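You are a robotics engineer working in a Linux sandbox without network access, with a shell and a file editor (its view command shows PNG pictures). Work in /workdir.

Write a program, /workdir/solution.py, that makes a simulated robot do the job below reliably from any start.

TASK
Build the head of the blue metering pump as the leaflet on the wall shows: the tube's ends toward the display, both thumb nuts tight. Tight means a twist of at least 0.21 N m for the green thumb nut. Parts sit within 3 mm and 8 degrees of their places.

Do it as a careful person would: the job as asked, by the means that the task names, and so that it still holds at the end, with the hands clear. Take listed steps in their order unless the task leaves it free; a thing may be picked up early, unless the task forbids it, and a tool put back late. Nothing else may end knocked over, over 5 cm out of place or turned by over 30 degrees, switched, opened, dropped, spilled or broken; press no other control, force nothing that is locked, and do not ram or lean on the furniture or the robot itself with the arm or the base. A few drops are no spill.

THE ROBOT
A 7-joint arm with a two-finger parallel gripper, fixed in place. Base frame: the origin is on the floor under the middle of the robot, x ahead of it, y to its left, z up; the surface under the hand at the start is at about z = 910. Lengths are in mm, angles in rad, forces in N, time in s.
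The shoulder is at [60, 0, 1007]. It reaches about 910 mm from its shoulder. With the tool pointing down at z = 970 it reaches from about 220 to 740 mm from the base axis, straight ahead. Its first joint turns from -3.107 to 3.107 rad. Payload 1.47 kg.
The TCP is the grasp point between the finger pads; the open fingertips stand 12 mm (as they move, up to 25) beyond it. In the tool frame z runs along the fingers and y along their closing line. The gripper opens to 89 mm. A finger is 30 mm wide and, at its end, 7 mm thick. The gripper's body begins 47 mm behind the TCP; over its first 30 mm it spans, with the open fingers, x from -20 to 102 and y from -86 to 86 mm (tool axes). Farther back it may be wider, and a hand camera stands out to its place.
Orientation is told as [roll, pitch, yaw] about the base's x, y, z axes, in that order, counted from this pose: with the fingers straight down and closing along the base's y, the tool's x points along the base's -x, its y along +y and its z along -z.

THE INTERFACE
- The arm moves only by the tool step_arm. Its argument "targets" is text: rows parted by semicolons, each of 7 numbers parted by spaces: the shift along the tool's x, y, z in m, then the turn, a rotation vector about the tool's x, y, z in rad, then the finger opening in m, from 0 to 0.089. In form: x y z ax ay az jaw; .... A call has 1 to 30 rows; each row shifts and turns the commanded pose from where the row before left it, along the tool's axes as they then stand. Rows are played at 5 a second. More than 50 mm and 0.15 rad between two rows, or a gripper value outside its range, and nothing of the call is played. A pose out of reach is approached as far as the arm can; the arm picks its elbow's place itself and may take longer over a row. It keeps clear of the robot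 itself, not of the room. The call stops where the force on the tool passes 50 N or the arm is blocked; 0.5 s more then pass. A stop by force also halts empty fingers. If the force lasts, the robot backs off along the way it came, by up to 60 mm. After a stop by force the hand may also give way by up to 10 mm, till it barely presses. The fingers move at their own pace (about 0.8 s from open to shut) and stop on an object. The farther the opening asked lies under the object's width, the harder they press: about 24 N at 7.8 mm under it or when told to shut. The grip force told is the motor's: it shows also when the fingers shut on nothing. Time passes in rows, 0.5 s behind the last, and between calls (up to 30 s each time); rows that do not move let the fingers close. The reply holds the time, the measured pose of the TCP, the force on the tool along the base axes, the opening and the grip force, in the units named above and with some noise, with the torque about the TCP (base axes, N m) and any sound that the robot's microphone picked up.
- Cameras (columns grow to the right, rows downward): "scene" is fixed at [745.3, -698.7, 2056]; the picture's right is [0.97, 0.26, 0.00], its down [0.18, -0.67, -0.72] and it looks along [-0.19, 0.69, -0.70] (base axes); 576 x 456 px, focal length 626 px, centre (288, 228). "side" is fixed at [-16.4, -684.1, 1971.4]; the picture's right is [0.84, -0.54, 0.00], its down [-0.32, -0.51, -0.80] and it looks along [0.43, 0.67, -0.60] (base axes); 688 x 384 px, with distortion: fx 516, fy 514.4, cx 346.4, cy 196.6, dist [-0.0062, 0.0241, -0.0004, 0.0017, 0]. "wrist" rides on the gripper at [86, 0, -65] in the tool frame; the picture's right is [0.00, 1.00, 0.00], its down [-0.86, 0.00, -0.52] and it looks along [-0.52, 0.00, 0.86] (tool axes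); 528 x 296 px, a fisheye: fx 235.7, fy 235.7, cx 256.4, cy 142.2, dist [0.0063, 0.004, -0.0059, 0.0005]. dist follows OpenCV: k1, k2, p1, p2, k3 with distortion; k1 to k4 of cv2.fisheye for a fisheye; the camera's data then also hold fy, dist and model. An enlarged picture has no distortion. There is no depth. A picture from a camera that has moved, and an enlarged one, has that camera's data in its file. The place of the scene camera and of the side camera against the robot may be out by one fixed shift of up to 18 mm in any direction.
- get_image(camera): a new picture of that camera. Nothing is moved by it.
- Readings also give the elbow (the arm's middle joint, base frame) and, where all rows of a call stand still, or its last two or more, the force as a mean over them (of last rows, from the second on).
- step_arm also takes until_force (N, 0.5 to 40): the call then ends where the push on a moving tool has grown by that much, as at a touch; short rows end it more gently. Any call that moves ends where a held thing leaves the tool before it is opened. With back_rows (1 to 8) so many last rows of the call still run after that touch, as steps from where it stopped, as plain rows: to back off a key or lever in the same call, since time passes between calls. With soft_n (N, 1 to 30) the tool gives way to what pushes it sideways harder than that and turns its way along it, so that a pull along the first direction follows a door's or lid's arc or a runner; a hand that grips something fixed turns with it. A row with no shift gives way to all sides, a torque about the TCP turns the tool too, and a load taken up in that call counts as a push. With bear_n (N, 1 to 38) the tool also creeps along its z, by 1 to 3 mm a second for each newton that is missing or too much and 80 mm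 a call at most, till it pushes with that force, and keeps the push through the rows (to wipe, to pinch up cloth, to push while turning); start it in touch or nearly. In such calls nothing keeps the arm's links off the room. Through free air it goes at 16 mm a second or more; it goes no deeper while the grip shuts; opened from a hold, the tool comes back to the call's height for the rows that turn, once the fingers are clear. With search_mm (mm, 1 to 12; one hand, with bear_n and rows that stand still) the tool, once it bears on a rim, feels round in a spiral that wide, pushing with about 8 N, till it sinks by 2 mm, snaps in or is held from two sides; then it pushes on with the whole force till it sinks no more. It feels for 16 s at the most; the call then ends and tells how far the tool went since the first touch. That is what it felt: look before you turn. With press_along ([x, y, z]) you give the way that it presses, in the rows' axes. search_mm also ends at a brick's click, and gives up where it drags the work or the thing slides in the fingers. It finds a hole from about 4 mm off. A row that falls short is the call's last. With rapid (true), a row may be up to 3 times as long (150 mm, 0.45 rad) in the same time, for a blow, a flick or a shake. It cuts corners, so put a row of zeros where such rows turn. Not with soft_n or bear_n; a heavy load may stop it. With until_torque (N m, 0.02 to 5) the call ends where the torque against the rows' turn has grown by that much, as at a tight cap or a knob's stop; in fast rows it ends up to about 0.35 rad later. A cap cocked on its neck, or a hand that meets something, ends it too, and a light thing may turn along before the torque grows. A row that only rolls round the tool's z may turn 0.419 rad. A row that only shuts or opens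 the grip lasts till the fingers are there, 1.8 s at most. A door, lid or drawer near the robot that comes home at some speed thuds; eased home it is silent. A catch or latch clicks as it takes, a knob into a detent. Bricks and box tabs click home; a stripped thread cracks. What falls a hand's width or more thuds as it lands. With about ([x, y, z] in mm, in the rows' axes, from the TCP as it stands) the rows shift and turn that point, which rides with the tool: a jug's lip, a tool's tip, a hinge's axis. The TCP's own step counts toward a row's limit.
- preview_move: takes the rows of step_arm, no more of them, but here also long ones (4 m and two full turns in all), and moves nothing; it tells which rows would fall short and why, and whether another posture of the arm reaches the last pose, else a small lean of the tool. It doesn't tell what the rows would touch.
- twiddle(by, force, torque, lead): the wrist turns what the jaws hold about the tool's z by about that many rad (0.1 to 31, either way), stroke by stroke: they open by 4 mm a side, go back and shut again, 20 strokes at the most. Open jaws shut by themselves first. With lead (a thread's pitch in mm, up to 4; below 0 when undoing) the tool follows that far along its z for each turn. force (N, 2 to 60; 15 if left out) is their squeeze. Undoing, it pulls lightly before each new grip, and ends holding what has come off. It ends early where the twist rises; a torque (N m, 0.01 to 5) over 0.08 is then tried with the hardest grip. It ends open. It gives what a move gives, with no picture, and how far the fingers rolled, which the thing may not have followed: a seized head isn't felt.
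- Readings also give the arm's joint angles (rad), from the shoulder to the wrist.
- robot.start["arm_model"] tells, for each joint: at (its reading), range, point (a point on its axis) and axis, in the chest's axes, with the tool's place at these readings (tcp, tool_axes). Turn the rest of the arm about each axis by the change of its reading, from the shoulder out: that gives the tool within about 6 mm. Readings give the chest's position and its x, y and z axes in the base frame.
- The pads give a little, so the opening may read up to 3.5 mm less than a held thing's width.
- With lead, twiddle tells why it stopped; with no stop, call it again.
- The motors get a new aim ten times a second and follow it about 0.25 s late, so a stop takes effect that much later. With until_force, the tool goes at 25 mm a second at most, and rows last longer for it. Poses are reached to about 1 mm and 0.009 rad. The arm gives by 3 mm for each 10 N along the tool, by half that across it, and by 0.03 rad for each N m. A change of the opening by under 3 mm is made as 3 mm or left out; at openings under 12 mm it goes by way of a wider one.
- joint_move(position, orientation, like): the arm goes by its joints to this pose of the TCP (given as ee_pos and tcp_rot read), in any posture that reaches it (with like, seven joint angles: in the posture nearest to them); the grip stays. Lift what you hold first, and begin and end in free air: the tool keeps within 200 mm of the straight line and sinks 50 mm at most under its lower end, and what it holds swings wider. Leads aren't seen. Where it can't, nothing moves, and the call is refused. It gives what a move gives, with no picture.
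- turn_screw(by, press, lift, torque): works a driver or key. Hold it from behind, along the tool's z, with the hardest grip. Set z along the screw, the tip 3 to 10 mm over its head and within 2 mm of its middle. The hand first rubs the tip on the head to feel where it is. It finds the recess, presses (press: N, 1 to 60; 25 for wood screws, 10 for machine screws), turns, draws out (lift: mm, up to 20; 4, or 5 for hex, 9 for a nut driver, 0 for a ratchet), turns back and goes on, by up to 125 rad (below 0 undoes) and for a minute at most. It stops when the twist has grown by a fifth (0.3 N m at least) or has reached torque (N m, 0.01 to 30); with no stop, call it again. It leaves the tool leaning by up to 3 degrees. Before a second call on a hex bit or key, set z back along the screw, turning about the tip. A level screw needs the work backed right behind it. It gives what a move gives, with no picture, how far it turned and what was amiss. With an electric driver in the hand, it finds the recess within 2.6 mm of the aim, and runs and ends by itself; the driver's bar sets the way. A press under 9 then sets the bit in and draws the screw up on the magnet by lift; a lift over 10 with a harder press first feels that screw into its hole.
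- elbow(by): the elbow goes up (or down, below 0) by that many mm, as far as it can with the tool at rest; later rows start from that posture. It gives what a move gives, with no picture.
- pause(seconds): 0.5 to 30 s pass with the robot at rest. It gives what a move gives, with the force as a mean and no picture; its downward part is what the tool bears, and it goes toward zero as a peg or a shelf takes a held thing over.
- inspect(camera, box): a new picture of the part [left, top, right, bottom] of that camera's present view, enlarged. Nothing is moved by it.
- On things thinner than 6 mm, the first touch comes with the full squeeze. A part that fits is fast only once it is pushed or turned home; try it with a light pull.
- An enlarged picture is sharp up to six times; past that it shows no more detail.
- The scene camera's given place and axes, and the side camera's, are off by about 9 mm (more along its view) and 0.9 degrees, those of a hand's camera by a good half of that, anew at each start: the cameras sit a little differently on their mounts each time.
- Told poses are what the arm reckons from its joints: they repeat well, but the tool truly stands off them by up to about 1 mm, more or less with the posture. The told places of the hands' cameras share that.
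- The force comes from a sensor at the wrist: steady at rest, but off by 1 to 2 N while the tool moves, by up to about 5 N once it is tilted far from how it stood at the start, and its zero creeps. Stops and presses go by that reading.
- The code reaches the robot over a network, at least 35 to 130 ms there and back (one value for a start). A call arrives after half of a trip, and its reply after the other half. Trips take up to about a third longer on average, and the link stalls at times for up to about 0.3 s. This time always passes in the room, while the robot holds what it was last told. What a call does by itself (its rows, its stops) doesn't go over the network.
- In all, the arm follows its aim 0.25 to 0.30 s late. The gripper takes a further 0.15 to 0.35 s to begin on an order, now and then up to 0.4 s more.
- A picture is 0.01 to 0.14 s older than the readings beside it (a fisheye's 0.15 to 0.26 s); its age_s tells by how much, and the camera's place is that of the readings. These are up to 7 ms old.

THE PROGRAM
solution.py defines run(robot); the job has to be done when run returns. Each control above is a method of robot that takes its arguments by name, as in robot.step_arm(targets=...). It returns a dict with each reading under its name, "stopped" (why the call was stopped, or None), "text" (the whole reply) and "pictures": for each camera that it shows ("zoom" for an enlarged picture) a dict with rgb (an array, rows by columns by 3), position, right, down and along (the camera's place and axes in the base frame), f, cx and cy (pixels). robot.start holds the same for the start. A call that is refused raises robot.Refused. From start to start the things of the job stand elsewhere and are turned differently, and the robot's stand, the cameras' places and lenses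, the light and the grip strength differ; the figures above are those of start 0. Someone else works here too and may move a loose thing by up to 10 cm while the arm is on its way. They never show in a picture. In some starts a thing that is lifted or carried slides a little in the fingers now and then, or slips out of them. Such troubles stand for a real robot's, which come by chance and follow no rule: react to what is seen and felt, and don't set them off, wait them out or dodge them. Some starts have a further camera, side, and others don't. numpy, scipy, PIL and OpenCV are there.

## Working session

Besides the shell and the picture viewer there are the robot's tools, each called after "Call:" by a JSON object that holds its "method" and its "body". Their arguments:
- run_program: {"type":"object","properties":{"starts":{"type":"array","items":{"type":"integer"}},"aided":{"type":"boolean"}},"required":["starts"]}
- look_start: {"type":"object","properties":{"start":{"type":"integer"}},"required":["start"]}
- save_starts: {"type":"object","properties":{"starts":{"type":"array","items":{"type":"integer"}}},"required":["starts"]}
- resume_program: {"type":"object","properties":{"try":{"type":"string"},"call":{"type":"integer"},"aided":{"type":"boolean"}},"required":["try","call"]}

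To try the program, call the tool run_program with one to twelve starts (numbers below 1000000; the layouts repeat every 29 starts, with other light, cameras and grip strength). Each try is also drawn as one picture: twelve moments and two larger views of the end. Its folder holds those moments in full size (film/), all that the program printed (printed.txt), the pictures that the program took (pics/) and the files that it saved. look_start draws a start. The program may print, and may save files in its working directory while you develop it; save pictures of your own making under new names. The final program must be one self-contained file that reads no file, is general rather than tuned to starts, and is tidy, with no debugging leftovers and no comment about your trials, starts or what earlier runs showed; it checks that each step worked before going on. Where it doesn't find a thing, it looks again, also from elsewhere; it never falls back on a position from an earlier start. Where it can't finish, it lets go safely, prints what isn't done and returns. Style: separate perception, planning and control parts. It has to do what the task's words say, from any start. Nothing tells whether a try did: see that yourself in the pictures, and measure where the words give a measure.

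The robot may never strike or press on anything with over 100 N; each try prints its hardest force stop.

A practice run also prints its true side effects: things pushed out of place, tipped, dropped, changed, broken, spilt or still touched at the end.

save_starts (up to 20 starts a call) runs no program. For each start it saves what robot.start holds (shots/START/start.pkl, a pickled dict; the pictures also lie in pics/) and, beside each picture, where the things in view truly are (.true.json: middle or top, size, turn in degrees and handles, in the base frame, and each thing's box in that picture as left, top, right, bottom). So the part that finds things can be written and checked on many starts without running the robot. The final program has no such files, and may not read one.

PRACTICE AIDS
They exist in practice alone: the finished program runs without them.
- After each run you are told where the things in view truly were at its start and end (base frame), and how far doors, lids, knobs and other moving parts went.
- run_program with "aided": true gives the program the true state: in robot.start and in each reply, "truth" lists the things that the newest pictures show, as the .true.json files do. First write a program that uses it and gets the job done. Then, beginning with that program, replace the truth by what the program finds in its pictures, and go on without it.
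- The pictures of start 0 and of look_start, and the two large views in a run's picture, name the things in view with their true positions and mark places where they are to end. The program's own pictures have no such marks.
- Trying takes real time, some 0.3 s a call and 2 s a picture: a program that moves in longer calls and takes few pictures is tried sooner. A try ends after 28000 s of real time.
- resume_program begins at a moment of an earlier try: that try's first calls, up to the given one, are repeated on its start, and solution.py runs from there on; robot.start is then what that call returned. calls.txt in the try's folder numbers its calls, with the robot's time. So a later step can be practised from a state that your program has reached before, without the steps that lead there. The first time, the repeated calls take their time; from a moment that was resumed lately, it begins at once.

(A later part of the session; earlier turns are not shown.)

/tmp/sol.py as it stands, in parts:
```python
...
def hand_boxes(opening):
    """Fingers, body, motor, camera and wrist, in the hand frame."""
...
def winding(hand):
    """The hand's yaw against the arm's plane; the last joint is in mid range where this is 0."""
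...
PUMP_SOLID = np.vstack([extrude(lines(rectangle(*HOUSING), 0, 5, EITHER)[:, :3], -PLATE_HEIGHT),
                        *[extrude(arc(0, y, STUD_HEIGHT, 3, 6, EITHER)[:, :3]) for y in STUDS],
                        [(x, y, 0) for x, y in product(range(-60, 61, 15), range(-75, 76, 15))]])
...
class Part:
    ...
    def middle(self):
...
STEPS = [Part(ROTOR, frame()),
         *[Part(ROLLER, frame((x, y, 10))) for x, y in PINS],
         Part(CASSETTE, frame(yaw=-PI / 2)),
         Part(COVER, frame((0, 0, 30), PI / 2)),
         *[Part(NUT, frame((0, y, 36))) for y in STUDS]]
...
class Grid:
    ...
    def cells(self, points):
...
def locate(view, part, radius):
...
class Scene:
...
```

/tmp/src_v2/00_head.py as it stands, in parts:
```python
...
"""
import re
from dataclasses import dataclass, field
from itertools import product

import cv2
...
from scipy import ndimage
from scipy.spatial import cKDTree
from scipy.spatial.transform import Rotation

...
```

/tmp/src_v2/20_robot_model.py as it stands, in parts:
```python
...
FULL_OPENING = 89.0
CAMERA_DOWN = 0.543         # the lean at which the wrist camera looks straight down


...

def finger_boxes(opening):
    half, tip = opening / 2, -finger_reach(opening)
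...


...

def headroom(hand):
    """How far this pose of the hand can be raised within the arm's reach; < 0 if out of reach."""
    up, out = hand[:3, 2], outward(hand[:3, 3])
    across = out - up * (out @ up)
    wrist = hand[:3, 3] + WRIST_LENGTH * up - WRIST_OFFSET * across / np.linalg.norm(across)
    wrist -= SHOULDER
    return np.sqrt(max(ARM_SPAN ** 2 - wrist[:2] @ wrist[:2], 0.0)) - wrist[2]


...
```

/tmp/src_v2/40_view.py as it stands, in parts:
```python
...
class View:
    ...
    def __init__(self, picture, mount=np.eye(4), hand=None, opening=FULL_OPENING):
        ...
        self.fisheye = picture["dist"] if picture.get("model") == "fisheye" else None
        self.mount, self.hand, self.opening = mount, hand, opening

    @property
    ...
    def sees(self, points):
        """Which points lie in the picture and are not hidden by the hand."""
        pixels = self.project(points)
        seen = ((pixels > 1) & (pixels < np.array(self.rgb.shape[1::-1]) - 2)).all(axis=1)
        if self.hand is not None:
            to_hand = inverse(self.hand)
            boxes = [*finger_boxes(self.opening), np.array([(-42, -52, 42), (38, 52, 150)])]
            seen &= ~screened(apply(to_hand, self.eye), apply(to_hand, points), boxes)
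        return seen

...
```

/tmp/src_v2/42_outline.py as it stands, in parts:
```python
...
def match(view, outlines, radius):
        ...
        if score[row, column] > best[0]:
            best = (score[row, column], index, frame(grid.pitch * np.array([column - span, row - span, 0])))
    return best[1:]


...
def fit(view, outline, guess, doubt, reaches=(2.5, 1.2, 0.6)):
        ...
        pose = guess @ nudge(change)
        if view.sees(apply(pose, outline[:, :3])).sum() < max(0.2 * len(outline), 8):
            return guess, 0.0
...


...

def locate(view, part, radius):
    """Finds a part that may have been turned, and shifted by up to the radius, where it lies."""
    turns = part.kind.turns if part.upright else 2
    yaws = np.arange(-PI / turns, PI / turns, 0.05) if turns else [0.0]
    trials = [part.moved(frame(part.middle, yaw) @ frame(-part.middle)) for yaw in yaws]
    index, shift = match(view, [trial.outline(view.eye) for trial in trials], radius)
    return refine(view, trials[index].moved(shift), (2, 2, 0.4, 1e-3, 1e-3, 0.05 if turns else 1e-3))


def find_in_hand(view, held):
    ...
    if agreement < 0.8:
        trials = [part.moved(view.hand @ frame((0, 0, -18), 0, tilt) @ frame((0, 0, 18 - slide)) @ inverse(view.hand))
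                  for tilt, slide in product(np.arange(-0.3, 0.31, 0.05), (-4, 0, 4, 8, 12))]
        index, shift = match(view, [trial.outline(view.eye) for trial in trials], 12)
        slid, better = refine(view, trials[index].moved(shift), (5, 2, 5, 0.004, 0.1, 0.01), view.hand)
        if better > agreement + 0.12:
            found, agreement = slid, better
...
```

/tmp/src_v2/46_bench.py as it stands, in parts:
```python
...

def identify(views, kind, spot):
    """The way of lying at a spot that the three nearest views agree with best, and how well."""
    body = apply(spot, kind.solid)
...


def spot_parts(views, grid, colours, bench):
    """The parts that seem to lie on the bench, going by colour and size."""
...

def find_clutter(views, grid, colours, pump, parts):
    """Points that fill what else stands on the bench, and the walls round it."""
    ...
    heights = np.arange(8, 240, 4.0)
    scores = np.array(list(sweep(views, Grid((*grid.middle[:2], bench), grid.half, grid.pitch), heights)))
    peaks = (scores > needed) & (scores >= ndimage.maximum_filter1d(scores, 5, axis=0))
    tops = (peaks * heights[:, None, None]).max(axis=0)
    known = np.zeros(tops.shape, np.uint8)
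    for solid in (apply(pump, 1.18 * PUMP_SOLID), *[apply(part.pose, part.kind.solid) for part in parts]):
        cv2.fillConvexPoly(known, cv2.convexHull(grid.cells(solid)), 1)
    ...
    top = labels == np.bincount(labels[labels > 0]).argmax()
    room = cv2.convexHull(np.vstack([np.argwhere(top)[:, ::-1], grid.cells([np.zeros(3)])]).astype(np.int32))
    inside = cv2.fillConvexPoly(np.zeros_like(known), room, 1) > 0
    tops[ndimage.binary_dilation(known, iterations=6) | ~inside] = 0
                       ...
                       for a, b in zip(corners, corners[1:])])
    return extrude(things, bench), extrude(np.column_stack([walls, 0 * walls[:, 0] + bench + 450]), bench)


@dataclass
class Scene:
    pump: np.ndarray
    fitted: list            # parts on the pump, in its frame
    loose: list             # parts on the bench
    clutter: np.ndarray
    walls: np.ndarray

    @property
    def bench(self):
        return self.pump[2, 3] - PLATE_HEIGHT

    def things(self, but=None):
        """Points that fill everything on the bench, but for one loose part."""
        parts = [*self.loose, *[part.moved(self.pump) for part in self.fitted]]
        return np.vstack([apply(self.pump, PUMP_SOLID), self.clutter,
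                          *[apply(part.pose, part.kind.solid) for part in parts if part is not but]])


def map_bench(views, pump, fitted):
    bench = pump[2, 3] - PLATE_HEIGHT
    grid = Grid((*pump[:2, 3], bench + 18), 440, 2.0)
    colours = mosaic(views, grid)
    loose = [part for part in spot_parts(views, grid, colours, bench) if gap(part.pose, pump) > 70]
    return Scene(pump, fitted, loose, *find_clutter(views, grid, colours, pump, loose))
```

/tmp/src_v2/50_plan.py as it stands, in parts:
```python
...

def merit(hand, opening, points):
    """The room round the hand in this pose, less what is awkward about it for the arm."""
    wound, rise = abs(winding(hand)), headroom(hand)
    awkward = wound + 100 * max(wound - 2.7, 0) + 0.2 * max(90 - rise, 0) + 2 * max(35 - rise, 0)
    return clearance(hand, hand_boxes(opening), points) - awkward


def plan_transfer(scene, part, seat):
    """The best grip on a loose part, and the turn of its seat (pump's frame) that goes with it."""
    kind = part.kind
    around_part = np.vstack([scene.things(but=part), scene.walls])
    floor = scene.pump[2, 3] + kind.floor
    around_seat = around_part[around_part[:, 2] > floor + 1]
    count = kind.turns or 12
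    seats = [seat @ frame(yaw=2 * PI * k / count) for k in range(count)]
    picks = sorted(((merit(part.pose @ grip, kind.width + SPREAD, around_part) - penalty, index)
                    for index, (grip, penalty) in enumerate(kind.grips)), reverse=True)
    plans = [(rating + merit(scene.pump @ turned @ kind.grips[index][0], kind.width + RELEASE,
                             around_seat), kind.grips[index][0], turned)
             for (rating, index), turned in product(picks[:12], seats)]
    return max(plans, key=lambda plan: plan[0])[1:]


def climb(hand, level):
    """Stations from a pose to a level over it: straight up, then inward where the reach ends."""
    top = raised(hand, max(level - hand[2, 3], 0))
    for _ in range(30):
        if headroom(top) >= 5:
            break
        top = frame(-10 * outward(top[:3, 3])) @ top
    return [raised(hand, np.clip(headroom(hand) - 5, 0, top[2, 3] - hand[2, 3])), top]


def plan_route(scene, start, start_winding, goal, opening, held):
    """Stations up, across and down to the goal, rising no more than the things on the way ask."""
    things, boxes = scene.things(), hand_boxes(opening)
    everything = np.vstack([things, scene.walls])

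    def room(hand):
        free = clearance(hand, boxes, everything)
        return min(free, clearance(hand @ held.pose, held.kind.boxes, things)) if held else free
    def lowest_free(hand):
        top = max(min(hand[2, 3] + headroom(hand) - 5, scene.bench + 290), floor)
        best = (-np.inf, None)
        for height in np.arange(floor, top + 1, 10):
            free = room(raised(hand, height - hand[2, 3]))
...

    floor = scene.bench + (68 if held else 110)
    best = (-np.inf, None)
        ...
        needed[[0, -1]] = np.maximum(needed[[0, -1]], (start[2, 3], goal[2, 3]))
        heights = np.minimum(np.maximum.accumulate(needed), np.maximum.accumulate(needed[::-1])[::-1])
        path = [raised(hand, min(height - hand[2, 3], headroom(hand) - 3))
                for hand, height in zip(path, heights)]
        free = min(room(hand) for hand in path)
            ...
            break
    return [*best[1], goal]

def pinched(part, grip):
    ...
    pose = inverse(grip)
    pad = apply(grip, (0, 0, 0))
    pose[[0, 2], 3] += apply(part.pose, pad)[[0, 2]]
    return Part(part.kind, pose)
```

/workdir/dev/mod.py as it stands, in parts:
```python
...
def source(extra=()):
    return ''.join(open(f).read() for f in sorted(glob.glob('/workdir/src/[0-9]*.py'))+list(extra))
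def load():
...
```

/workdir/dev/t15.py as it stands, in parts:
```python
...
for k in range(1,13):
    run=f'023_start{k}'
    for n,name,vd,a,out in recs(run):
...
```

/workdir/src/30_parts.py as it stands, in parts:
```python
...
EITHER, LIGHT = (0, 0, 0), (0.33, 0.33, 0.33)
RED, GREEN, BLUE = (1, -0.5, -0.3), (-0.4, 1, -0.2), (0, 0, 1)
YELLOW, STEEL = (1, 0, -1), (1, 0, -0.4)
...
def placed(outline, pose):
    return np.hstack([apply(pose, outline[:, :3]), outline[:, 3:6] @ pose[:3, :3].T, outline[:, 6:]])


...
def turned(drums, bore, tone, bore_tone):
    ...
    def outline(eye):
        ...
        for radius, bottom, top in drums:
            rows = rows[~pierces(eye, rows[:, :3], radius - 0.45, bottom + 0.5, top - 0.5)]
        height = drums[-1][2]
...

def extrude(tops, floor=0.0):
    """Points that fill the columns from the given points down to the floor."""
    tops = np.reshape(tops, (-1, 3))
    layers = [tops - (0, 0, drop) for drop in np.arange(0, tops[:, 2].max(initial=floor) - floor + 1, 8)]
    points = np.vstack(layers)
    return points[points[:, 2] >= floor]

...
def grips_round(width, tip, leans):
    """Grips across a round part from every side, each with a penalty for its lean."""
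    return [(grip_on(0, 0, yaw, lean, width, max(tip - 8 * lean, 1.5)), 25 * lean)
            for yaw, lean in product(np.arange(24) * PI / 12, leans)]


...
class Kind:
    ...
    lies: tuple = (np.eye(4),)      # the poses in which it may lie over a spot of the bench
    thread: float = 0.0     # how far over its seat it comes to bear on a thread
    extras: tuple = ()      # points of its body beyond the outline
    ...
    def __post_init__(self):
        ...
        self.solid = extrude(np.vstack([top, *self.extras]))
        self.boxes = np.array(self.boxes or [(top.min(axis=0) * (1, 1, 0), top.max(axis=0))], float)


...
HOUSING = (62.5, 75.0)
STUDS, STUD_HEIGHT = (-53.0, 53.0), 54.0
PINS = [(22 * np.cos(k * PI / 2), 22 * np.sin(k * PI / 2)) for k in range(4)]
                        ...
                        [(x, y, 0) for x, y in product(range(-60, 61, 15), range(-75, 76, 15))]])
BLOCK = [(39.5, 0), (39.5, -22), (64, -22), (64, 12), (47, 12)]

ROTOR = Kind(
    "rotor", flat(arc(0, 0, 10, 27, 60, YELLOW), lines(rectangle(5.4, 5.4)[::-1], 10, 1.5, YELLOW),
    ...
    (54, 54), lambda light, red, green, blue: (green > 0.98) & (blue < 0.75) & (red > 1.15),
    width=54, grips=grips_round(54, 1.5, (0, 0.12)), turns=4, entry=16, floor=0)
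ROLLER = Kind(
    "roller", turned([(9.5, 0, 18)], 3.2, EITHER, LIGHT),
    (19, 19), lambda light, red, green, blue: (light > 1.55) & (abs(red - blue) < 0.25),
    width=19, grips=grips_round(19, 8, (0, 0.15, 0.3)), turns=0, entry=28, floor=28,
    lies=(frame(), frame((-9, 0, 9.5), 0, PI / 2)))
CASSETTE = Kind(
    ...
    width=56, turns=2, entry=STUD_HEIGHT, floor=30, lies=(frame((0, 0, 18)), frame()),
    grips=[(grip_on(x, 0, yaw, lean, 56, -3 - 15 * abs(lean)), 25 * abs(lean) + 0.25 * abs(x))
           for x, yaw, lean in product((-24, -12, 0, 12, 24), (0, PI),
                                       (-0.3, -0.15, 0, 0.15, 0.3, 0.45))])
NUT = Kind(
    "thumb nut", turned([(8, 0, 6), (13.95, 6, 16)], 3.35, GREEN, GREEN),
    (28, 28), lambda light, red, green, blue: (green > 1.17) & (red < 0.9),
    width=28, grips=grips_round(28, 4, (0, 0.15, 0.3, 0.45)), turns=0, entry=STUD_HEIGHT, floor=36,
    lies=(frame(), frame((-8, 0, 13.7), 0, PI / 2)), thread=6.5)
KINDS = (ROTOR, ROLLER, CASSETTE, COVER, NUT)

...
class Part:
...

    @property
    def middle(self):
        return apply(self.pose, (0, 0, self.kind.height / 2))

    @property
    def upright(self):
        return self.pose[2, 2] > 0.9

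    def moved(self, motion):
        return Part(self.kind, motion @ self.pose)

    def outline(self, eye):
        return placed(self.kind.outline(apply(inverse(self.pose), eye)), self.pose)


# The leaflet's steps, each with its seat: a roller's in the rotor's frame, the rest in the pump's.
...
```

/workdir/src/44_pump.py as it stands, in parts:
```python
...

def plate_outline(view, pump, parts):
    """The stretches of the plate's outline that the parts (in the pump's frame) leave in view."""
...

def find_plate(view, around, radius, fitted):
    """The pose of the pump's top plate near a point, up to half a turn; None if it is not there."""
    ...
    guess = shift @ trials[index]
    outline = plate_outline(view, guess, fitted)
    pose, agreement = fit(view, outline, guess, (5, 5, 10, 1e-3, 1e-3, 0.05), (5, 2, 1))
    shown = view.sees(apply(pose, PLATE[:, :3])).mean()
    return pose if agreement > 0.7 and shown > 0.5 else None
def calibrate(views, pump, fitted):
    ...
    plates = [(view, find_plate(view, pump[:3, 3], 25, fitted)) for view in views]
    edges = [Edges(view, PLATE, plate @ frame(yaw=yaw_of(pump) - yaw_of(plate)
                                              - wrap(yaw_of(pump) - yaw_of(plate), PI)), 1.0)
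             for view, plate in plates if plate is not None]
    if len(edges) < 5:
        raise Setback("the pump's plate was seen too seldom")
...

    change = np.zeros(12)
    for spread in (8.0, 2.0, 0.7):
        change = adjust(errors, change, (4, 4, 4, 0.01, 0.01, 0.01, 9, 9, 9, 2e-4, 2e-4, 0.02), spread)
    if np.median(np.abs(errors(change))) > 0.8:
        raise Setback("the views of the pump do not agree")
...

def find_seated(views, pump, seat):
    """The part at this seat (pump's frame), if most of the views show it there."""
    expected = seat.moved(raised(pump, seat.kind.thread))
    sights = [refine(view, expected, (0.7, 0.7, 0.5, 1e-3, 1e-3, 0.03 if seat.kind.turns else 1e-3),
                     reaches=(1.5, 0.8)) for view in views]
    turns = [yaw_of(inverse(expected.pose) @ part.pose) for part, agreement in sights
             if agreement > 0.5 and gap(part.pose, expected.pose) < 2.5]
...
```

View /workdir/dev/m.png

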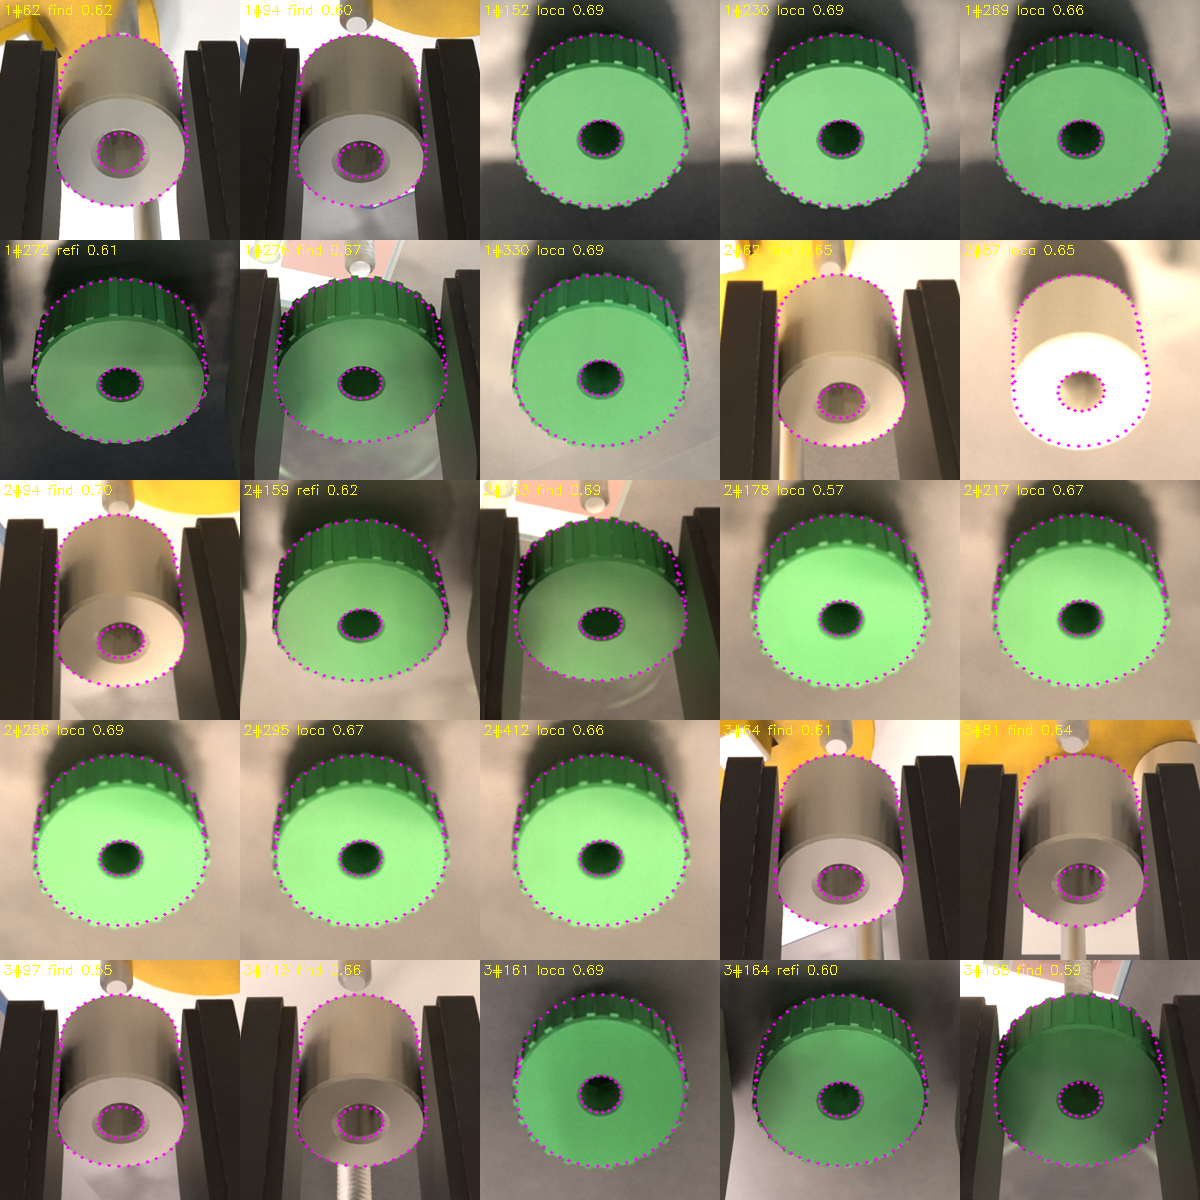

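```bash
cd /workdir; sed -i 's/radius - 0.45, bottom + 0.5, top - 0.5)/radius - 0.22, bottom + 0.42, top - 0.42)/' src/30_parts.py; cd dev; cat > t16.py <<'E'
from rec import *
import collections,pickle
data=[]
for k in range(1,13):
    for n,name,vd,a,out in recs(f'023_start{k}'):
        if name!='survey' and a[0][1] in ('thumb nut','roller'): data.append((k,n,name,view(vd),a))
def test(kind,label):
    res=collections.defaultdict(list)
    for k,n,name,v,a in data:
        part=un(a[0])
        if part.kind is not kind: continue
        if name=='locate': f,ag=S.locate(v,part,a[1])
        elif name=='refine': f,ag=S.refine(v,part,*a[1:])
        else: f,ag=S.find_in_hand(v,part)
        res[name].append((ag,*(f.middle-part.middle),np.degrees(np.linalg.norm(S.change_of(S.inverse(part.pose)@f.pose)[3:]))))
    print(label,' | '.join(f"{key[:4]} {np.percentile(np.array(r)[:,0],[0,10,50])} off {np.median(np.array(r)[:,1:4],0)} rot {np.array(r)[:,4].max():.1f}" for key,r in res.items()))
for tone in [(-0.4,1,-0.2),(-0.6,1,-0.3),(-0.55,1,-0.45),(-0.8,1,-0.1),(0,0,0)]:
  for r in (13.95,14.15):
    S.NUT.outline=S.turned([(8,0,6),(r,6,16)],3.35,tone,S.GREEN); test(S.NUT,f'{tone} {r}')
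for b in (3.0,3.2,3.6,3.9):
    S.ROLLER.outline=S.turned([(9.5,0,18)],b,S.EITHER,S.LIGHT); test(S.ROLLER,f'rol {b}')
E
python3 t16.py
```

```text
(-0.4, 1, -0.2) 13.95 loca [0.62 0.66 0.7 ] off [ 0.18 -0.13  0.1 ] rot 0.0 | refi [0.07 0.58 0.68] off [ 0.12  0.17 -0.02] rot 0.0 | find [0.59 0.61 0.65] off [ 0.1  -0.07 -0.04] rot 0.2
(-0.4, 1, -0.2) 14.15 loca [0.63 0.72 0.77] off [ 0.04 -0.16 -0.03] rot 0.0 | refi [0.05 0.53 0.66] off [ 0.11  0.21 -0.12] rot 0.0 | find [0.56 0.56 0.64] off [ 0.15 -0.06 -0.1 ] rot 6.3
(-0.6, 1, -0.3) 13.95 loca [0.56 0.63 0.67] off [ 0.21 -0.11  0.13] rot 0.0 | refi [0.1  0.6  0.68] off [0.26 0.22 0.08] rot 0.0 | find [0.62 0.64 0.7 ] off [0.05 0.01 0.01] rot 0.3
(-0.6, 1, -0.3) 14.15 loca [0.72 0.74 0.82] off [ 0.07 -0.13  0.05] rot 0.0 | refi [0.05 0.7  0.8 ] off [ 0.18  0.2  -0.06] rot 0.0 | find [0.63 0.64 0.73] off [ 0.01 -0.03 -0.06] rot 2.7
(-0.55, 1, -0.45) 13.95 loca [0.54 0.57 0.66] off [ 0.23 -0.11  0.14] rot 0.0 | refi [0.05 0.59 0.65] off [0.29 0.23 0.13] rot 0.0 | find [0.62 0.66 0.72] off [-0.11 -0.04  0.06] rot 0.3
(-0.55, 1, -0.45) 14.15 loca [0.72 0.77 0.84] off [ 0.11 -0.12  0.09] rot 0.0 | refi [0.05 0.74 0.83] off [ 0.22  0.21 -0.03] rot 0.0 | find [0.61 0.71 0.77] off [ 0.03 -0.03 -0.09] rot 0.2
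(-0.8, 1, -0.1) 13.95 loca [0.57 0.61 0.67] off [ 0.22 -0.11  0.13] rot 0.0 | refi [0.07 0.61 0.67] off [0.26 0.23 0.1 ] rot 0.0 | find [0.64 0.65 0.69] off [0.03 0.02 0.01] rot 0.3
(-0.8, 1, -0.1) 14.15 loca [0.72 0.74 0.83] off [ 0.07 -0.12  0.06] rot 0.0 | refi [0.05 0.72 0.8 ] off [ 0.19  0.2  -0.05] rot 0.0 | find [0.63 0.65 0.71] off [ 0.04 -0.03 -0.06] rot 3.2
(0, 0, 0) 13.95 loca [0.52 0.58 0.64] off [ 0.16 -0.08  0.11] rot 0.0 | refi [0.23 0.56 0.64] off [0.26 0.24 0.09] rot 0.0 | find [0.62 0.65 0.72] off [-0.23 -0.04  0.08] rot 0.2
(0, 0, 0) 14.15 loca [0.66 0.73 0.79] off [ 0.14 -0.14  0.05] rot 0.0 | refi [0.15 0.69 0.82] off [ 0.2   0.24 -0.03] rot 0.0 | find [0.7  0.74 0.82] off [-0.07 -0.06 -0.03] rot 0.2
rol 3.0 loca [0.18 0.75 0.85] off [ 0.15 -0.23  0.2 ] rot 0.0 | refi [0.31 0.73 0.82] off [-0.02  0.05  0.15] rot 0.0 | find [0.56 0.59 0.68] off [-0.12 -0.2   0.13] rot 4.2
rol 3.2 loca [0.13 0.77 0.94] off [ 0.18 -0.2   0.09] rot 0.0 | refi [0.31 0.74 0.87] off [-0.02  0.06  0.07] rot 0.0 | find [0.57 0.63 0.69] off [-0.06 -0.21  0.04] rot 3.1
rol 3.6 loca [0.19 0.73 0.83] off [ 0.13 -0.26  0.18] rot 0.0 | refi [0.36 0.73 0.81] off [-0.03  0.05  0.15] rot 0.0 | find [0.61 0.63 0.69] off [-0.02 -0.21  0.07] rot 0.2
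rol 3.9 loca [0.15 0.64 0.77] off [ 0.11 -0.32  0.15] rot 0.0 | refi [0.36 0.72 0.78] off [-0.03  0.02  0.16] rot 0.0 | find [0.59 0.67 0.73] off [ 0.04 -0.21  0.11] rot 0.3
```

```bash
cd /workdir/dev; python3 - <<'E'
s=open('t16.py').read()
s=s[:s.index('for tone in')]+'''
for tone in [(-0.55,1,-0.45)]:
  for r,b,bt in ((14.25,3.35,S.GREEN),(14.35,3.35,S.GREEN),(14.25,3.2,S.GREEN),(14.25,3.5,S.GREEN),(14.25,3.35,S.LIGHT),(14.25,3.35,tone)):
    S.NUT.outline=S.turned([(8,0,6),(r,6,16)],b,tone,bt); test(S.NUT,f'{r} {b} {bt}')
for r in (9.4,9.6,9.7):
  for b in (3.2,3.35):
    S.ROLLER.outline=S.turned([(r,0,18)],b,S.EITHER,S.LIGHT); test(S.ROLLER,f'rol {r} {b}')
'''
open('t16.py','w').write(s)
E
python3 t16.py
```

```text
14.25 3.35 (-0.4, 1, -0.2) loca [0.77 0.85 0.92] off [ 0.06 -0.14 -0.01] rot 0.0 | refi [0.04 0.79 0.86] off [ 0.21  0.24 -0.08] rot 0.0 | find [0.68 0.7  0.75] off [-0.02 -0.05 -0.1 ] rot 1.8
14.35 3.35 (-0.4, 1, -0.2) loca [0.8  0.86 0.93] off [ 0.06 -0.16 -0.08] rot 0.0 | refi [0.03 0.73 0.82] off [ 0.16  0.23 -0.16] rot 0.0 | find [0.6  0.67 0.78] off [ 0.01 -0.04 -0.13] rot 2.3
14.25 3.2 (-0.4, 1, -0.2) loca [0.77 0.87 0.93] off [ 0.04 -0.11  0.  ] rot 0.0 | refi [0.04 0.78 0.86] off [ 0.19  0.22 -0.07] rot 0.0 | find [0.68 0.71 0.76] off [ 0.02 -0.03 -0.09] rot 2.1
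14.25 3.5 (-0.4, 1, -0.2) loca [0.82 0.84 0.89] off [ 0.01 -0.16 -0.03] rot 0.0 | refi [0.03 0.76 0.86] off [ 0.15  0.22 -0.11] rot 0.0 | find [0.67 0.72 0.78] off [ 0.11 -0.11 -0.1 ] rot 0.1
14.25 3.35 (0.33, 0.33, 0.33) loca [0.75 0.78 0.88] off [ 0.05 -0.15 -0.01] rot 0.0 | refi [0.05 0.65 0.76] off [ 0.09  0.17 -0.09] rot 0.0 | find [0.64 0.67 0.7 ] off [ 0.06 -0.08 -0.09] rot 1.7
14.25 3.35 (-0.55, 1, -0.45) loca [0.81 0.89 0.93] off [ 0.03 -0.15 -0.03] rot 0.0 | refi [0.03 0.82 0.87] off [ 0.21  0.24 -0.09] rot 0.0 | find [0.72 0.75 0.8 ] off [-0.03 -0.05 -0.11] rot 2.0
rol 9.4 3.2 loca [0.14 0.65 0.74] off [ 0.26 -0.13  0.11] rot 0.0 | refi [0.31 0.67 0.79] off [0.03 0.12 0.06] rot 0.0 | find [0.53 0.62 0.72] off [-0.2  -0.2   0.04] rot 3.1
rol 9.4 3.35 loca [0.14 0.64 0.73] off [ 0.24 -0.13  0.06] rot 0.0 | refi [0.35 0.65 0.77] off [ 0.04  0.12 -0.01] rot 0.0 | find [0.51 0.65 0.74] off [-0.21 -0.2   0.05] rot 2.3
rol 9.6 3.2 loca [0.17 0.85 0.92] off [ 0.18 -0.25  0.07] rot 0.0 | refi [0.38 0.71 0.84] off [-0.05  0.02 -0.01] rot 0.0 | find [0.47 0.6  0.67] off [ 0.08 -0.2  -0.07] rot 3.2
rol 9.6 3.35 loca [0.18 0.87 0.94] off [ 0.18 -0.25  0.06] rot 0.0 | refi [0.39 0.74 0.86] off [-0.04  0.03 -0.01] rot 0.0 | find [0.51 0.65 0.72] off [ 0.07 -0.2  -0.06] rot 2.3
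rol 9.7 3.2 loca [0.15 0.81 0.92] off [ 0.17 -0.26 -0.11] rot 0.0 | refi [0.37 0.7  0.82] off [-0.04  0.   -0.21] rot 0.0 | find [0.51 0.6  0.7 ] off [ 0.16 -0.19 -0.15] rot 3.3
rol 9.7 3.35 loca [0.2  0.86 0.95] off [ 0.17 -0.25 -0.11] rot 0.0 | refi [0.37 0.72 0.84] off [-0.05  0.02 -0.21] rot 0.0 | find [0.52 0.63 0.71] off [ 0.11 -0.18 -0.14] rot 0.3
```

```bash
cd /workdir; grep -h "fit: plate" runs/023_start*/log.txt | sed 's/.* n=\([0-9]*\) agree=\(.*\)/\1 \2/' | sort -n | awk '{printf "%s/%s ", $1,$2}' | cut -c1-400; echo; python3 - <<'E'
def sub(p, *pairs):
    p='/workdir/src/'+p; s=open(p).read()
    for a,b in pairs:
        assert s.count(a)==1,(p,a,s.count(a))
        s=s.replace(a,b)
    open(p,'w').write(s)

sub('00_head.py',
('''import re
from dataclasses import dataclass, field
from itertools import product
''','''from copy import copy
from dataclasses import dataclass
from itertools import combinations_with_replacement, product
'''),
('from scipy.spatial import cKDTree\n',''))

sub('20_robot_model.py',
('CAMERA_DOWN = 0.543         # the lean at which the wrist camera looks straight down\n',
 '''CAMERA = (-86.0, 0.0, 65.0)
LEANS = np.linspace(-0.55, 1.05, 17)    # within these the hand's body stays off the bench
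SKIM = 1.5                  # how closely the fingertips may come to a surface
'''),
('def finger_boxes(opening):','''def tip_height(hand, opening):
    """Height of the fingertips' lowest corner."""
    return apply(hand, [(x, 0, -finger_reach(opening)) for x in (-15, 15)])[:, 2].min()


def finger_boxes(opening):'''),
('''def headroom(hand):
    """How far this pose of the hand can be raised within the arm's reach; < 0 if out of reach."""
    up, out = hand[:3, 2], outward(hand[:3, 3])
    across = out - up * (out @ up)
    wrist = hand[:3, 3] + WRIST_LENGTH * up - WRIST_OFFSET * across / np.linalg.norm(across)
    wrist -= SHOULDER
    return np.sqrt(max(ARM_SPAN ** 2 - wrist[:2] @ wrist[:2], 0.0)) - wrist[2]
''','''def stretch(hand):
    """The way from the shoulder to the wrist's centre."""
    up, out = hand[:3, 2], outward(hand[:3, 3])
    across = out - up * (out @ up)
    across /= np.linalg.norm(across)
    return hand[:3, 3] + WRIST_LENGTH * up - WRIST_OFFSET * across - SHOULDER


def headroom(hand):
    """How far this pose of the hand can be raised within the arm's reach; < 0 if out of reach."""
    x, y, z = stretch(hand)
    return np.sqrt(max(ARM_SPAN ** 2 - x ** 2 - y ** 2, 0.0)) - z
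'''))

sub('30_parts.py',
('GREEN, BLUE = (1, -0.5, -0.3), (-0.4, 1, -0.2)','GREEN, BLUE = (1, -0.5, -0.3), (-0.55, 1, -0.45)'),
('''    return np.hstack([apply(pose, outline[:, :3]), outline[:, 3:6] @ pose[:3, :3].T, outline[:, 6:]])
''','''    tangents = outline[:, 3:6] @ pose[:3, :3].T
    return np.hstack([apply(pose, outline[:, :3]), tangents, outline[:, 6:]])
'''),
('def extrude(tops','''def rested(drums, tilt):
    """The pose of a stack of drums that rests at this tilt with its middle over the origin."""
    lowest = min(z * np.cos(tilt) - radius * abs(np.sin(tilt))
                 for radius, *ends in drums for z in ends)
    return frame((-drums[-1][2] / 2 * np.sin(tilt), 0, -lowest), 0, tilt)


def extrude(tops'''),
('''    layers = [tops - (0, 0, drop) for drop in np.arange(0, tops[:, 2].max(initial=floor) - floor + 1, 8)]
    points = np.vstack(layers)
''','''    drops = np.arange(0, tops[:, 2].max(initial=floor) - floor + 1, 8)
    points = np.vstack([tops - (0, 0, drop) for drop in drops])
'''),
('''    """Grips across a round part from every side, each with a penalty for its lean."""
    return [(grip_on(0, 0, yaw, lean, width, max(tip - 8 * lean, 1.5)), 25 * lean)
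            for yaw, lean in product(np.arange(24) * PI / 12, leans)]
''','''    """Grips across a round part from every side, with penalties for leaning and for going aside."""
    return [(frame(yaw=yaw) @ grip_on(aside, 0, 0, lean, width, max(tip - 8 * lean, SKIM)),
             25 * lean + 0.7 * abs(aside))
            for yaw, lean, aside in product(np.arange(24) * PI / 12, leans, (0, -8, 8))]
'''),
('''    thread: float = 0.0 ''','''    drums: tuple = ()       # of a small round part, which may topple
    thread: float = 0.0 '''),
('''        self.boxes = np.array(self.boxes or [(top.min(axis=0) * (1, 1, 0), top.max(axis=0))], float)
''','''        self.boxes = np.array(self.boxes or [(self.solid.min(axis=0) * (1, 1, 0), top.max(axis=0))])
'''),
('''STUDS, STUD_HEIGHT =''','''HOUSING_BOX = np.array([[(-61, -73.5, -PLATE_HEIGHT), (61, 73.5, -3)]])
STUDS, STUD_HEIGHT ='''),
('''(64, 12), (47, 12)]
''','''(64, 12), (47, 12)]
ROLLER_DRUMS, NUT_DRUMS = [(9.55, 0, 18)], [(8, 0, 6), (14.25, 6, 16)]
'''),
('grips_round(54, 1.5, (0, 0.12))','grips_round(54, SKIM, (0, 0.12))'),
('turned([(9.5, 0, 18)], 3.2, EITHER, LIGHT)','turned(ROLLER_DRUMS, 3.35, EITHER, LIGHT)'),
('    lies=(frame(), frame((-9, 0, 9.5), 0, PI / 2)))','    lies=[rested(ROLLER_DRUMS, tilt) for tilt in (0, PI / 2)], drums=ROLLER_DRUMS)'),
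('''    grips=[(grip_on(x, 0, yaw, lean, 56, -3 - 15 * abs(lean)), 25 * abs(lean) + 0.25 * abs(x))
           for x, yaw, lean in product((-24, -12, 0, 12, 24), (0, PI),
                                       (-0.3, -0.15, 0, 0.15, 0.3, 0.45))])
''','''    grips=[(grip_on(x, 0, yaw, lean, 56, tip - 15 * abs(lean)),
            25 * abs(lean) + 0.25 * abs(x) + 2 * (tip + 3))
           for x, yaw, lean, tip in product((-24, -12, 0, 12, 24), (0, PI),
                                            (-0.3, -0.15, 0, 0.15, 0.3, 0.45), (-3, SKIM))])
'''),
('turned([(8, 0, 6), (13.95, 6, 16)], 3.35, GREEN, GREEN)','turned(NUT_DRUMS, 3.35, GREEN, GREEN)'),
('(28, 28), lambda','(28, 14), lambda'),
('''    width=28, grips=grips_round(28, 4, (0, 0.15, 0.3, 0.45)), turns=0, entry=STUD_HEIGHT, floor=36,
    lies=(frame(), frame((-8, 0, 13.7), 0, PI / 2)), thread=6.5)
''','''    width=28, grips=grips_round(28, 4, (0, 0.15, 0.3, 0.45)), turns=0, entry=STUD_HEIGHT, floor=36,
    lies=[rested(NUT_DRUMS, tilt) for tilt in (0, PI / 4, PI / 2, PI)], drums=NUT_DRUMS, thread=6.5)
'''),
('''    @property
    def upright(self):
        return self.pose[2, 2] > 0.9
''','''    @property
    def tilt(self):
        return np.arccos(np.clip(self.pose[2, 2], -1, 1))

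    @property
    def turns(self):
        """How many turns about the vertical leave it the same as it lies; 0 if all do."""
        if np.sin(self.tilt) < 0.3:
            return self.kind.turns
        return 2 if len(self.kind.drums) == 1 else 1

    @property
    def solid(self):
        return apply(self.pose, self.kind.solid)
'''))

sub('40_view.py',
('''        self.mount, self.hand, self.opening = mount, hand, opening
''','''        self.mount, self.hand = mount, hand
        self.blinds = []        # (pose, boxes) of what may hide things from the camera
        if hand is not None:
            self.blinds = [(hand, [*finger_boxes(opening), np.array([(-42, -52, 42), (38, 52, 150)])])]

    def behind(self, parts=(), pump=None):
        """The same view, knowing that these parts and the pump's housing may hide things."""
        view = copy(self)
        view.blinds = self.blinds + [(part.pose, part.kind.boxes) for part in parts]
        if pump is not None:
            view.blinds.append((pump, HOUSING_BOX))
        return view
'''),
('''are not hidden by the hand."""''','''are not hidden."""'''),
('''        if self.hand is not None:
            to_hand = inverse(self.hand)
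            boxes = [*finger_boxes(self.opening), np.array([(-42, -52, 42), (38, 52, 150)])]
            seen &= ~screened(apply(to_hand, self.eye), apply(to_hand, points), boxes)
''','''        for pose, boxes in self.blinds:
            local = inverse(pose)
            seen[seen] = ~screened(apply(local, self.eye), apply(local, points[seen]), boxes)
'''))

sub('42_outline.py',
('''            best = (score[row, column], index, frame(grid.pitch * np.array([column - span, row - span, 0])))
''','''            shift = frame(grid.pitch * np.array([column - span, row - span, 0]))
            best = (score[row, column], index, shift)
'''),
('''        if view.sees(apply(pose, outline[:, :3])).sum() < max(0.2 * len(outline), 8):''',
 '''        if view.sees(apply(pose, outline[:, :3])).mean() < 0.15:'''),
('''    turns = part.kind.turns if part.upright else 2
    yaws = np.arange(-PI / turns, PI / turns, 0.05) if turns else [0.0]
''','''    step = max(1.3 / part.kind.radius, 0.05)
    yaws = np.arange(-PI / part.turns, PI / part.turns, step) if part.turns else [0.0]
'''),
('''    return refine(view, trials[index].moved(shift), (2, 2, 0.4, 1e-3, 1e-3, 0.05 if turns else 1e-3))
''','''    return refine(view, trials[index].moved(shift), level_doubt(part, 2, step))
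'''),
('def locate(view','''def level_doubt(part, shift, turn):
    """The doubt in the pose of a part that rests on a known level."""
    return shift, shift, 0.4, 1e-3, 1e-3, turn if part.turns else 1e-3


def locate(view'''),
('''        trials = [part.moved(view.hand @ frame((0, 0, -18), 0, tilt) @ frame((0, 0, 18 - slide)) @ inverse(view.hand))
                  for tilt, slide in product(np.arange(-0.3, 0.31, 0.05), (-4, 0, 4, 8, 12))]
''','''        trials = [held.moved(view.hand @ frame((0, 0, -18), 0, tilt) @ frame((0, 0, 18 - slide)))
                  for tilt, slide in product(np.arange(-0.3, 0.31, 0.05), (-4, 0, 4, 8, 12))]
'''),
('''        slid, better = refine(view, trials[index].moved(shift), (5, 2, 5, 0.004, 0.1, 0.01), view.hand)
''','''        guess = trials[index].moved(shift)
        slid, better = refine(view, guess, (5, 2, 5, 0.004, 0.1, 0.01), view.hand)
'''))

s=open('/workdir/src/44_pump.py').read()
a=s.index('def plate_outline'); b=s.index('def find_plate')
open('/workdir/src/44_pump.py','w').write(s[:a]+s[b:])
sub('44_pump.py',
('''    outline = plate_outline(view, guess, fitted)
    pose, agreement = fit(view, outline, guess, (5, 5, 10, 1e-3, 1e-3, 0.05), (5, 2, 1))
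''','''    clear = view.behind(part.moved(guess @ frame(yaw=yaw)) for part, yaw in product(fitted, (0, PI)))
    pose, agreement = fit(clear, PLATE, guess, (5, 5, 10, 1e-3, 1e-3, 0.05), (5, 2, 1))
'''),
('''    edges = [Edges(view, PLATE, plate @ frame(yaw=yaw_of(pump) - yaw_of(plate)
                                              - wrap(yaw_of(pump) - yaw_of(plate), PI)), 1.0)
             for view, plate in plates if plate is not None]
''','''    edges = [Edges(view, PLATE, plate @ frame(yaw=0 if plate[:3, 0] @ pump[:3, 0] > 0 else PI), 1.0)
             for view, plate in plates if plate is not None]
'''),
('''    change = np.zeros(12)
    for spread in (8.0, 2.0, 0.7):
        change = adjust(errors, change, (4, 4, 4, 0.01, 0.01, 0.01, 9, 9, 9, 2e-4, 2e-4, 0.02), spread)
''','''    change, doubt = np.zeros(12), (4, 4, 4, 0.01, 0.01, 0.01, 9, 9, 9, 2e-4, 2e-4, 0.02)
    for spread in (8.0, 2.0, 0.7):
        change = adjust(errors, change, doubt, spread)
'''),
('''    expected = seat.moved(raised(pump, seat.kind.thread))
    sights = [refine(view, expected, (0.7, 0.7, 0.5, 1e-3, 1e-3, 0.03 if seat.kind.turns else 1e-3),
                     reaches=(1.5, 0.8)) for view in views]
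''','''    expected = seat.moved(raised(pump, height))
    sights = [refine(view, expected, level_doubt(seat, 0.7, 0.03), reaches=(1.5, 0.8))
              for view in views]
'''),
('''def find_seated(views, pump, seat):
    """The part at this seat (pump's frame), if most of the views show it there."""''',
'''def find_seated(views, pump, seat, height):
    """The part for this seat (pump's frame), if most views show it at that height over the seat."""'''))
E
```

```text
38/1.00 41/1.00 41/1.00 43/1.00 44/1.00 47/1.00 50/1.00 50/1.00 51/0.98 52/1.00 52/1.00 52/1.00 52/1.00 52/1.00 52/1.00 53/0.98 64/1.00 68/0.90 68/1.00 68/1.00 68/1.00 68/1.00 68/1.00 68/1.00 68/1.00 69/0.98 69/1.00 69/1.00 70/1.00 71/1.00 72/1.00 82/1.00 83/1.00 83/1.00 83/1.00 83/1.00 84/0.74 84/1.00 84/1.00 84/1.00 84/1.00 84/1.00 84/1.00 85/0.96 85/1.00 86/1.00 87/1.00 87/1.00 87/1.00 87/1.00 
```

```bash
cd /workdir; cat > dev/ed.py <<'E'
def sub(p, *pairs):
    p='/workdir/src/'+p; s=open(p).read()
    for a,b in pairs:
        assert s.count(a)==1,(p,a,s.count(a))
        s=s.replace(a,b)
    open(p,'w').write(s)
def between(p,a,b,new):
    p='/workdir/src/'+p; s=open(p).read()
    i=s.index(a); j=s.index(b,i) if b else len(s)
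    open(p,'w').write(s[:i]+new+s[j:])
E
cd dev; python3 - <<'E'
from ed import *
between('46_bench.py','def identify(','def spot_parts','''def identify(views, kind, spot, radius):
    """The way of lying near a spot that the three best views agree with most, and how well."""
    body = apply(spot, kind.solid)
    views = sorted(views, key=lambda v: np.linalg.norm(v.eye - spot[:3, 3]) - 2000 * v.sees(body).mean())
    rated = []
    for lie in kind.lies:
        part, _ = locate(views[0], Part(kind, spot @ lie), radius)
        agreements = [refine(view, part, level_doubt(part, 1.5, 0.03))[1] for view in views[:3]]
        rated.append((part, np.mean(agreements)))
    return max(rated, key=lambda entry: entry[1] - 0.08 * (entry[0].tilt > 0.1))


''')
sub('46_bench.py',
('identify(views, kind, spot)\n','identify(views, kind, spot, 4 + 0.35 * kind.radius)\n'),
('def find_clutter(','''def find_stray(views, pump, fitted, seat):
    """A part for this seat that has dropped onto the plate or the part under the seat, or None."""
    twins = [part.moved(pump) for part in fitted if part.kind is seat.kind]
    views = [view.behind(twins) for view in views]
    spots = product((-45, -15, 15, 45), (-54, -18, 18, 54), (0, seat.pose[2, 3]))
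    part, agreement = max((identify(views, seat.kind, pump @ frame(spot), 19) for spot in spots),
                          key=lambda entry: entry[1])
    return part if agreement > 0.6 else None


def find_clutter('''),
('''*[apply(part.pose, part.kind.solid) for part in parts]):''','''*[part.solid for part in parts]):'''),
('''    room = cv2.convexHull(np.vstack([np.argwhere(top)[:, ::-1], grid.cells([np.zeros(3)])]).astype(np.int32))
''','''    room = np.vstack([np.argwhere(top)[:, ::-1], grid.cells([np.zeros(3)])])
    room = cv2.convexHull(room.astype(np.int32))
'''),
('''    scores = np.array(list(sweep(views, Grid((*grid.middle[:2], bench), grid.half, grid.pitch), heights)))
''','''    floor = Grid((*grid.middle[:2], bench), grid.half, grid.pitch)
    scores = np.array(list(sweep(views, floor, heights)))
'''),
('''    return extrude(things, bench), extrude(np.column_stack([walls, 0 * walls[:, 0] + bench + 450]), bench)
''','''    walls = np.column_stack([walls, np.full(len(walls), bench + 450)])
    return extrude(things, bench), extrude(walls, bench)
'''))
between('46_bench.py','@dataclass\nclass Scene',None,'''@dataclass
class Scene:
    pump: np.ndarray
    fitted: list            # parts at their seats, in the pump's frame
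    loose: list
    clutter: np.ndarray
    walls: np.ndarray

    @property
    def bench(self):
        return self.pump[2, 3] - PLATE_HEIGHT

    def level_under(self, part):
        """The height of the bench, or of the face of the pump that a stray part lies on."""
        levels = [self.bench, *[self.pump[2, 3] + step.pose[2, 3] for step in STEPS]]
        return max(level for level in levels if level < part.solid[:, 2].min() + 3)

    def things(self, but=None):
        """Points that fill everything on the bench, but for one loose part."""
        parts = [*self.loose, *[part.moved(self.pump) for part in self.fitted]]
        return np.vstack([apply(self.pump, PUMP_SOLID), self.clutter,
                          *[part.solid for part in parts if part is not but]])

    def obstacles(self, level, but=None):
        """The things and walls that stand up over a level."""
        points = np.vstack([self.things(but), self.walls])
        return points[points[:, 2] > level + 1]


def map_bench(views, pump, fitted):
    bench = pump[2, 3] - PLATE_HEIGHT
    views = [view.behind(pump=pump) for view in views]
    grid = Grid((*pump[:2, 3], bench + 18), 440, 2.0)
    colours = mosaic(views, grid)
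    loose = [part for part in spot_parts(views, grid, colours, bench) if gap(part.pose, pump) > 65]
    return Scene(pump, fitted, loose, *find_clutter(views, grid, colours, pump, loose))


''')

between('50_plan.py','def merit(','def climb(','''def merit(hand, opening, points):
    """The room round the hand in this pose, less what is awkward about it for the arm."""
    wound, rise = abs(winding(hand)), headroom(hand)
    twisted = wound * (1 + 20 * max(lean_of(hand) - 0.5, 0)) + 100 * max(wound - 2.7, 0)
    strained = 0.2 * max(90 - rise, 0) + 2 * max(35 - rise, 0)
    folded = 0.3 * max(300 - np.linalg.norm(stretch(hand)), 0)
    room = clearance(hand, hand_boxes(opening), points)
    return room - 2 * max(4 - room, 0) - twisted - strained - folded


def rate_grips(scene, part, grips):
    """For each (grip, penalty): its merit for taking this part, which should stay in view."""
    kind, level = part.kind, scene.level_under(part)
    points, body = scene.obstacles(level, but=part), apply(inverse(scene.pump), part.solid[::5])
    ratings = []
    for grip, penalty in grips:
        hand = part.pose @ grip
        hidden = screened(apply(inverse(scene.pump) @ hand, CAMERA), body, HOUSING_BOX).mean()
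        sunk = max(level + SKIM - 0.8 - tip_height(hand, kind.width), 0)
        ratings.append(merit(hand, kind.width + SPREAD, points) - penalty - 12 * hidden - 100 * sunk)
    return np.array(ratings)


def plan_transfer(scene, part, seat):
    """The best grip on a loose part, and the turn of its seat (pump's frame) that goes with it."""
    kind = part.kind
    points = scene.obstacles(scene.pump[2, 3] + kind.floor, but=part)
    count = kind.turns or 12
    seats = [seat @ frame(yaw=2 * PI * k / count) for k in range(count)]
    ratings = rate_grips(scene, part, kind.grips)
    picks = [(ratings[index], kind.grips[index][0]) for index in np.argsort(-ratings)[:16]]
    plans = [(rating + merit(scene.pump @ turned @ grip, kind.width + RELEASE, points), grip, turned)
             for (rating, grip), turned in product(picks, seats)]
    return max(plans, key=lambda plan: plan[0])[1:]


def handlings(part, goals):
    """Ways to take a round part as it lies and to set it down at one of these tilts.

    Each is a grip, a penalty and the hand's pose over the spot where it lets go. The part turns
    as the hand changes its lean; what is left of the turn, it does itself as it settles.
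    """
    kind = part.kind
    _, bottom, top = kind.drums[-1]
    band = [(0, 0, z) for z in np.arange(bottom + 0.5, top)]
    spins = [0] if part.turns else np.arange(12) * PI / 6
    ways = []
    for goal, facing, lean, aside in product(goals, (-1, 1), LEANS, range(-12, 13, 2)):
        hand = grip_on(aside, 0, (facing < 0) * PI, lean, kind.width, SKIM)
        held = inverse(hand) @ rested(kind.drums, part.tilt)
        x, _, z = apply(held, band).T
        hold = ((np.abs(x) < 14) & (z > 0.5 - finger_reach(kind.width))).sum()
        wanted = lean + facing * (goal - part.tilt)
        left = wanted - np.clip(wanted, LEANS[0], LEANS[-1])
        if hold >= 6 and abs(left) < 0.15:
            landing = rested(kind.drums, goal - facing * left) @ inverse(held)
            drop = max(SKIM - tip_height(landing, kind.width), 0)
            penalty = drop + 20 * abs(left) + 1.5 * max(11 - hold, 0) + 3 * abs(lean - 0.1)
            ways += [(frame(yaw=spin) @ inverse(held), penalty, raised(landing, drop))
                     for spin in spins]
    ways.sort(key=lambda way: way[1])
    return ways[:150]


def plan_righting(scene, part, places):
    """A grip on a toppled part, and the hand's pose for setting it down a step nearer upright.

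    It goes to a free spot between places that are known to be on the bench. Where there is no
    room for the grip that turns it, it is only carried to a spot that has the room.
    """
    kind, points = part.kind, scene.obstacles(scene.bench, but=part)
    opening = kind.width + SPREAD

    def best(ways):
        ratings = rate_grips(scene, part, [way[:2] for way in ways])
        return ratings.max() + ways[0][1], ways[ratings.argmax()]

    turnings = handlings(part, [PI / 2] if part.tilt > 2 else [0, PI][:part.turns])
    rating, (grip, _, landing) = best(turnings)
    hands = [landing]
    if rating < 0:
        _, (grip, _, landing) = best(handlings(part, [part.tilt]))
        hands = [landing, rested(kind.drums, part.tilt) @ turnings[0][0]]

    spots = np.vstack([np.linspace(a, b, 7) for a, b in combinations_with_replacement(places, 2)])
    spots = np.unique(np.round(spots / 20) * 20, axis=0)
    free = [min(np.linalg.norm(points[:, :2] - spot, axis=1).min(), 60) for spot in spots]
    options = [(frame((*spot, scene.bench), yaw), room)
               for (spot, room), yaw in product(zip(spots, free), np.arange(12) * PI / 6)
               if room > 0.7 * max(free)]
    spot, _ = max(options, key=lambda option: min(merit(option[0] @ hand, opening, points) for hand in hands)
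                  + 0.15 * option[1] - 0.01 * gap(option[0], part.pose))
    return grip, spot @ landing


''')
sub('50_plan.py',
('''    """Stations up, across and down to the goal, rising no more than the things on the way ask."""''',
'''    """Stations up, across and down to the goal, and the least room along them.

    A held part is carried no higher than the things on the way ask, so that it cannot fall far.
    """'''),
('(68 if held else 110)','(68 if held else 165)'),
('''        top = max(min(hand[2, 3] + headroom(hand) - 5, scene.bench + 290), floor)
        best = (-np.inf, None)
        for height in np.arange(floor, top + 1, 10):''','''        top = min(hand[2, 3] + headroom(hand) - 5, scene.bench + 290)
        best = (-np.inf, None)
        for height in np.arange(min(floor, top), top + 1, 10):'''),
('''        heights = np.minimum(np.maximum.accumulate(needed), np.maximum.accumulate(needed[::-1])[::-1])
''','''        heights = np.minimum(np.maximum.accumulate(needed),
                             np.maximum.accumulate(needed[::-1])[::-1])
'''),
('    return [*best[1], goal]','    return [*best[1], goal], best[0]'),
('''    pad = apply(grip, (0, 0, 0))
    pose[[0, 2], 3] += apply(part.pose, pad)[[0, 2]]
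''','''    pose[[0, 2], 3] += (part.middle - Part(part.kind, pose).middle)[[0, 2]]
'''))
E
```

```text
(no output)
```

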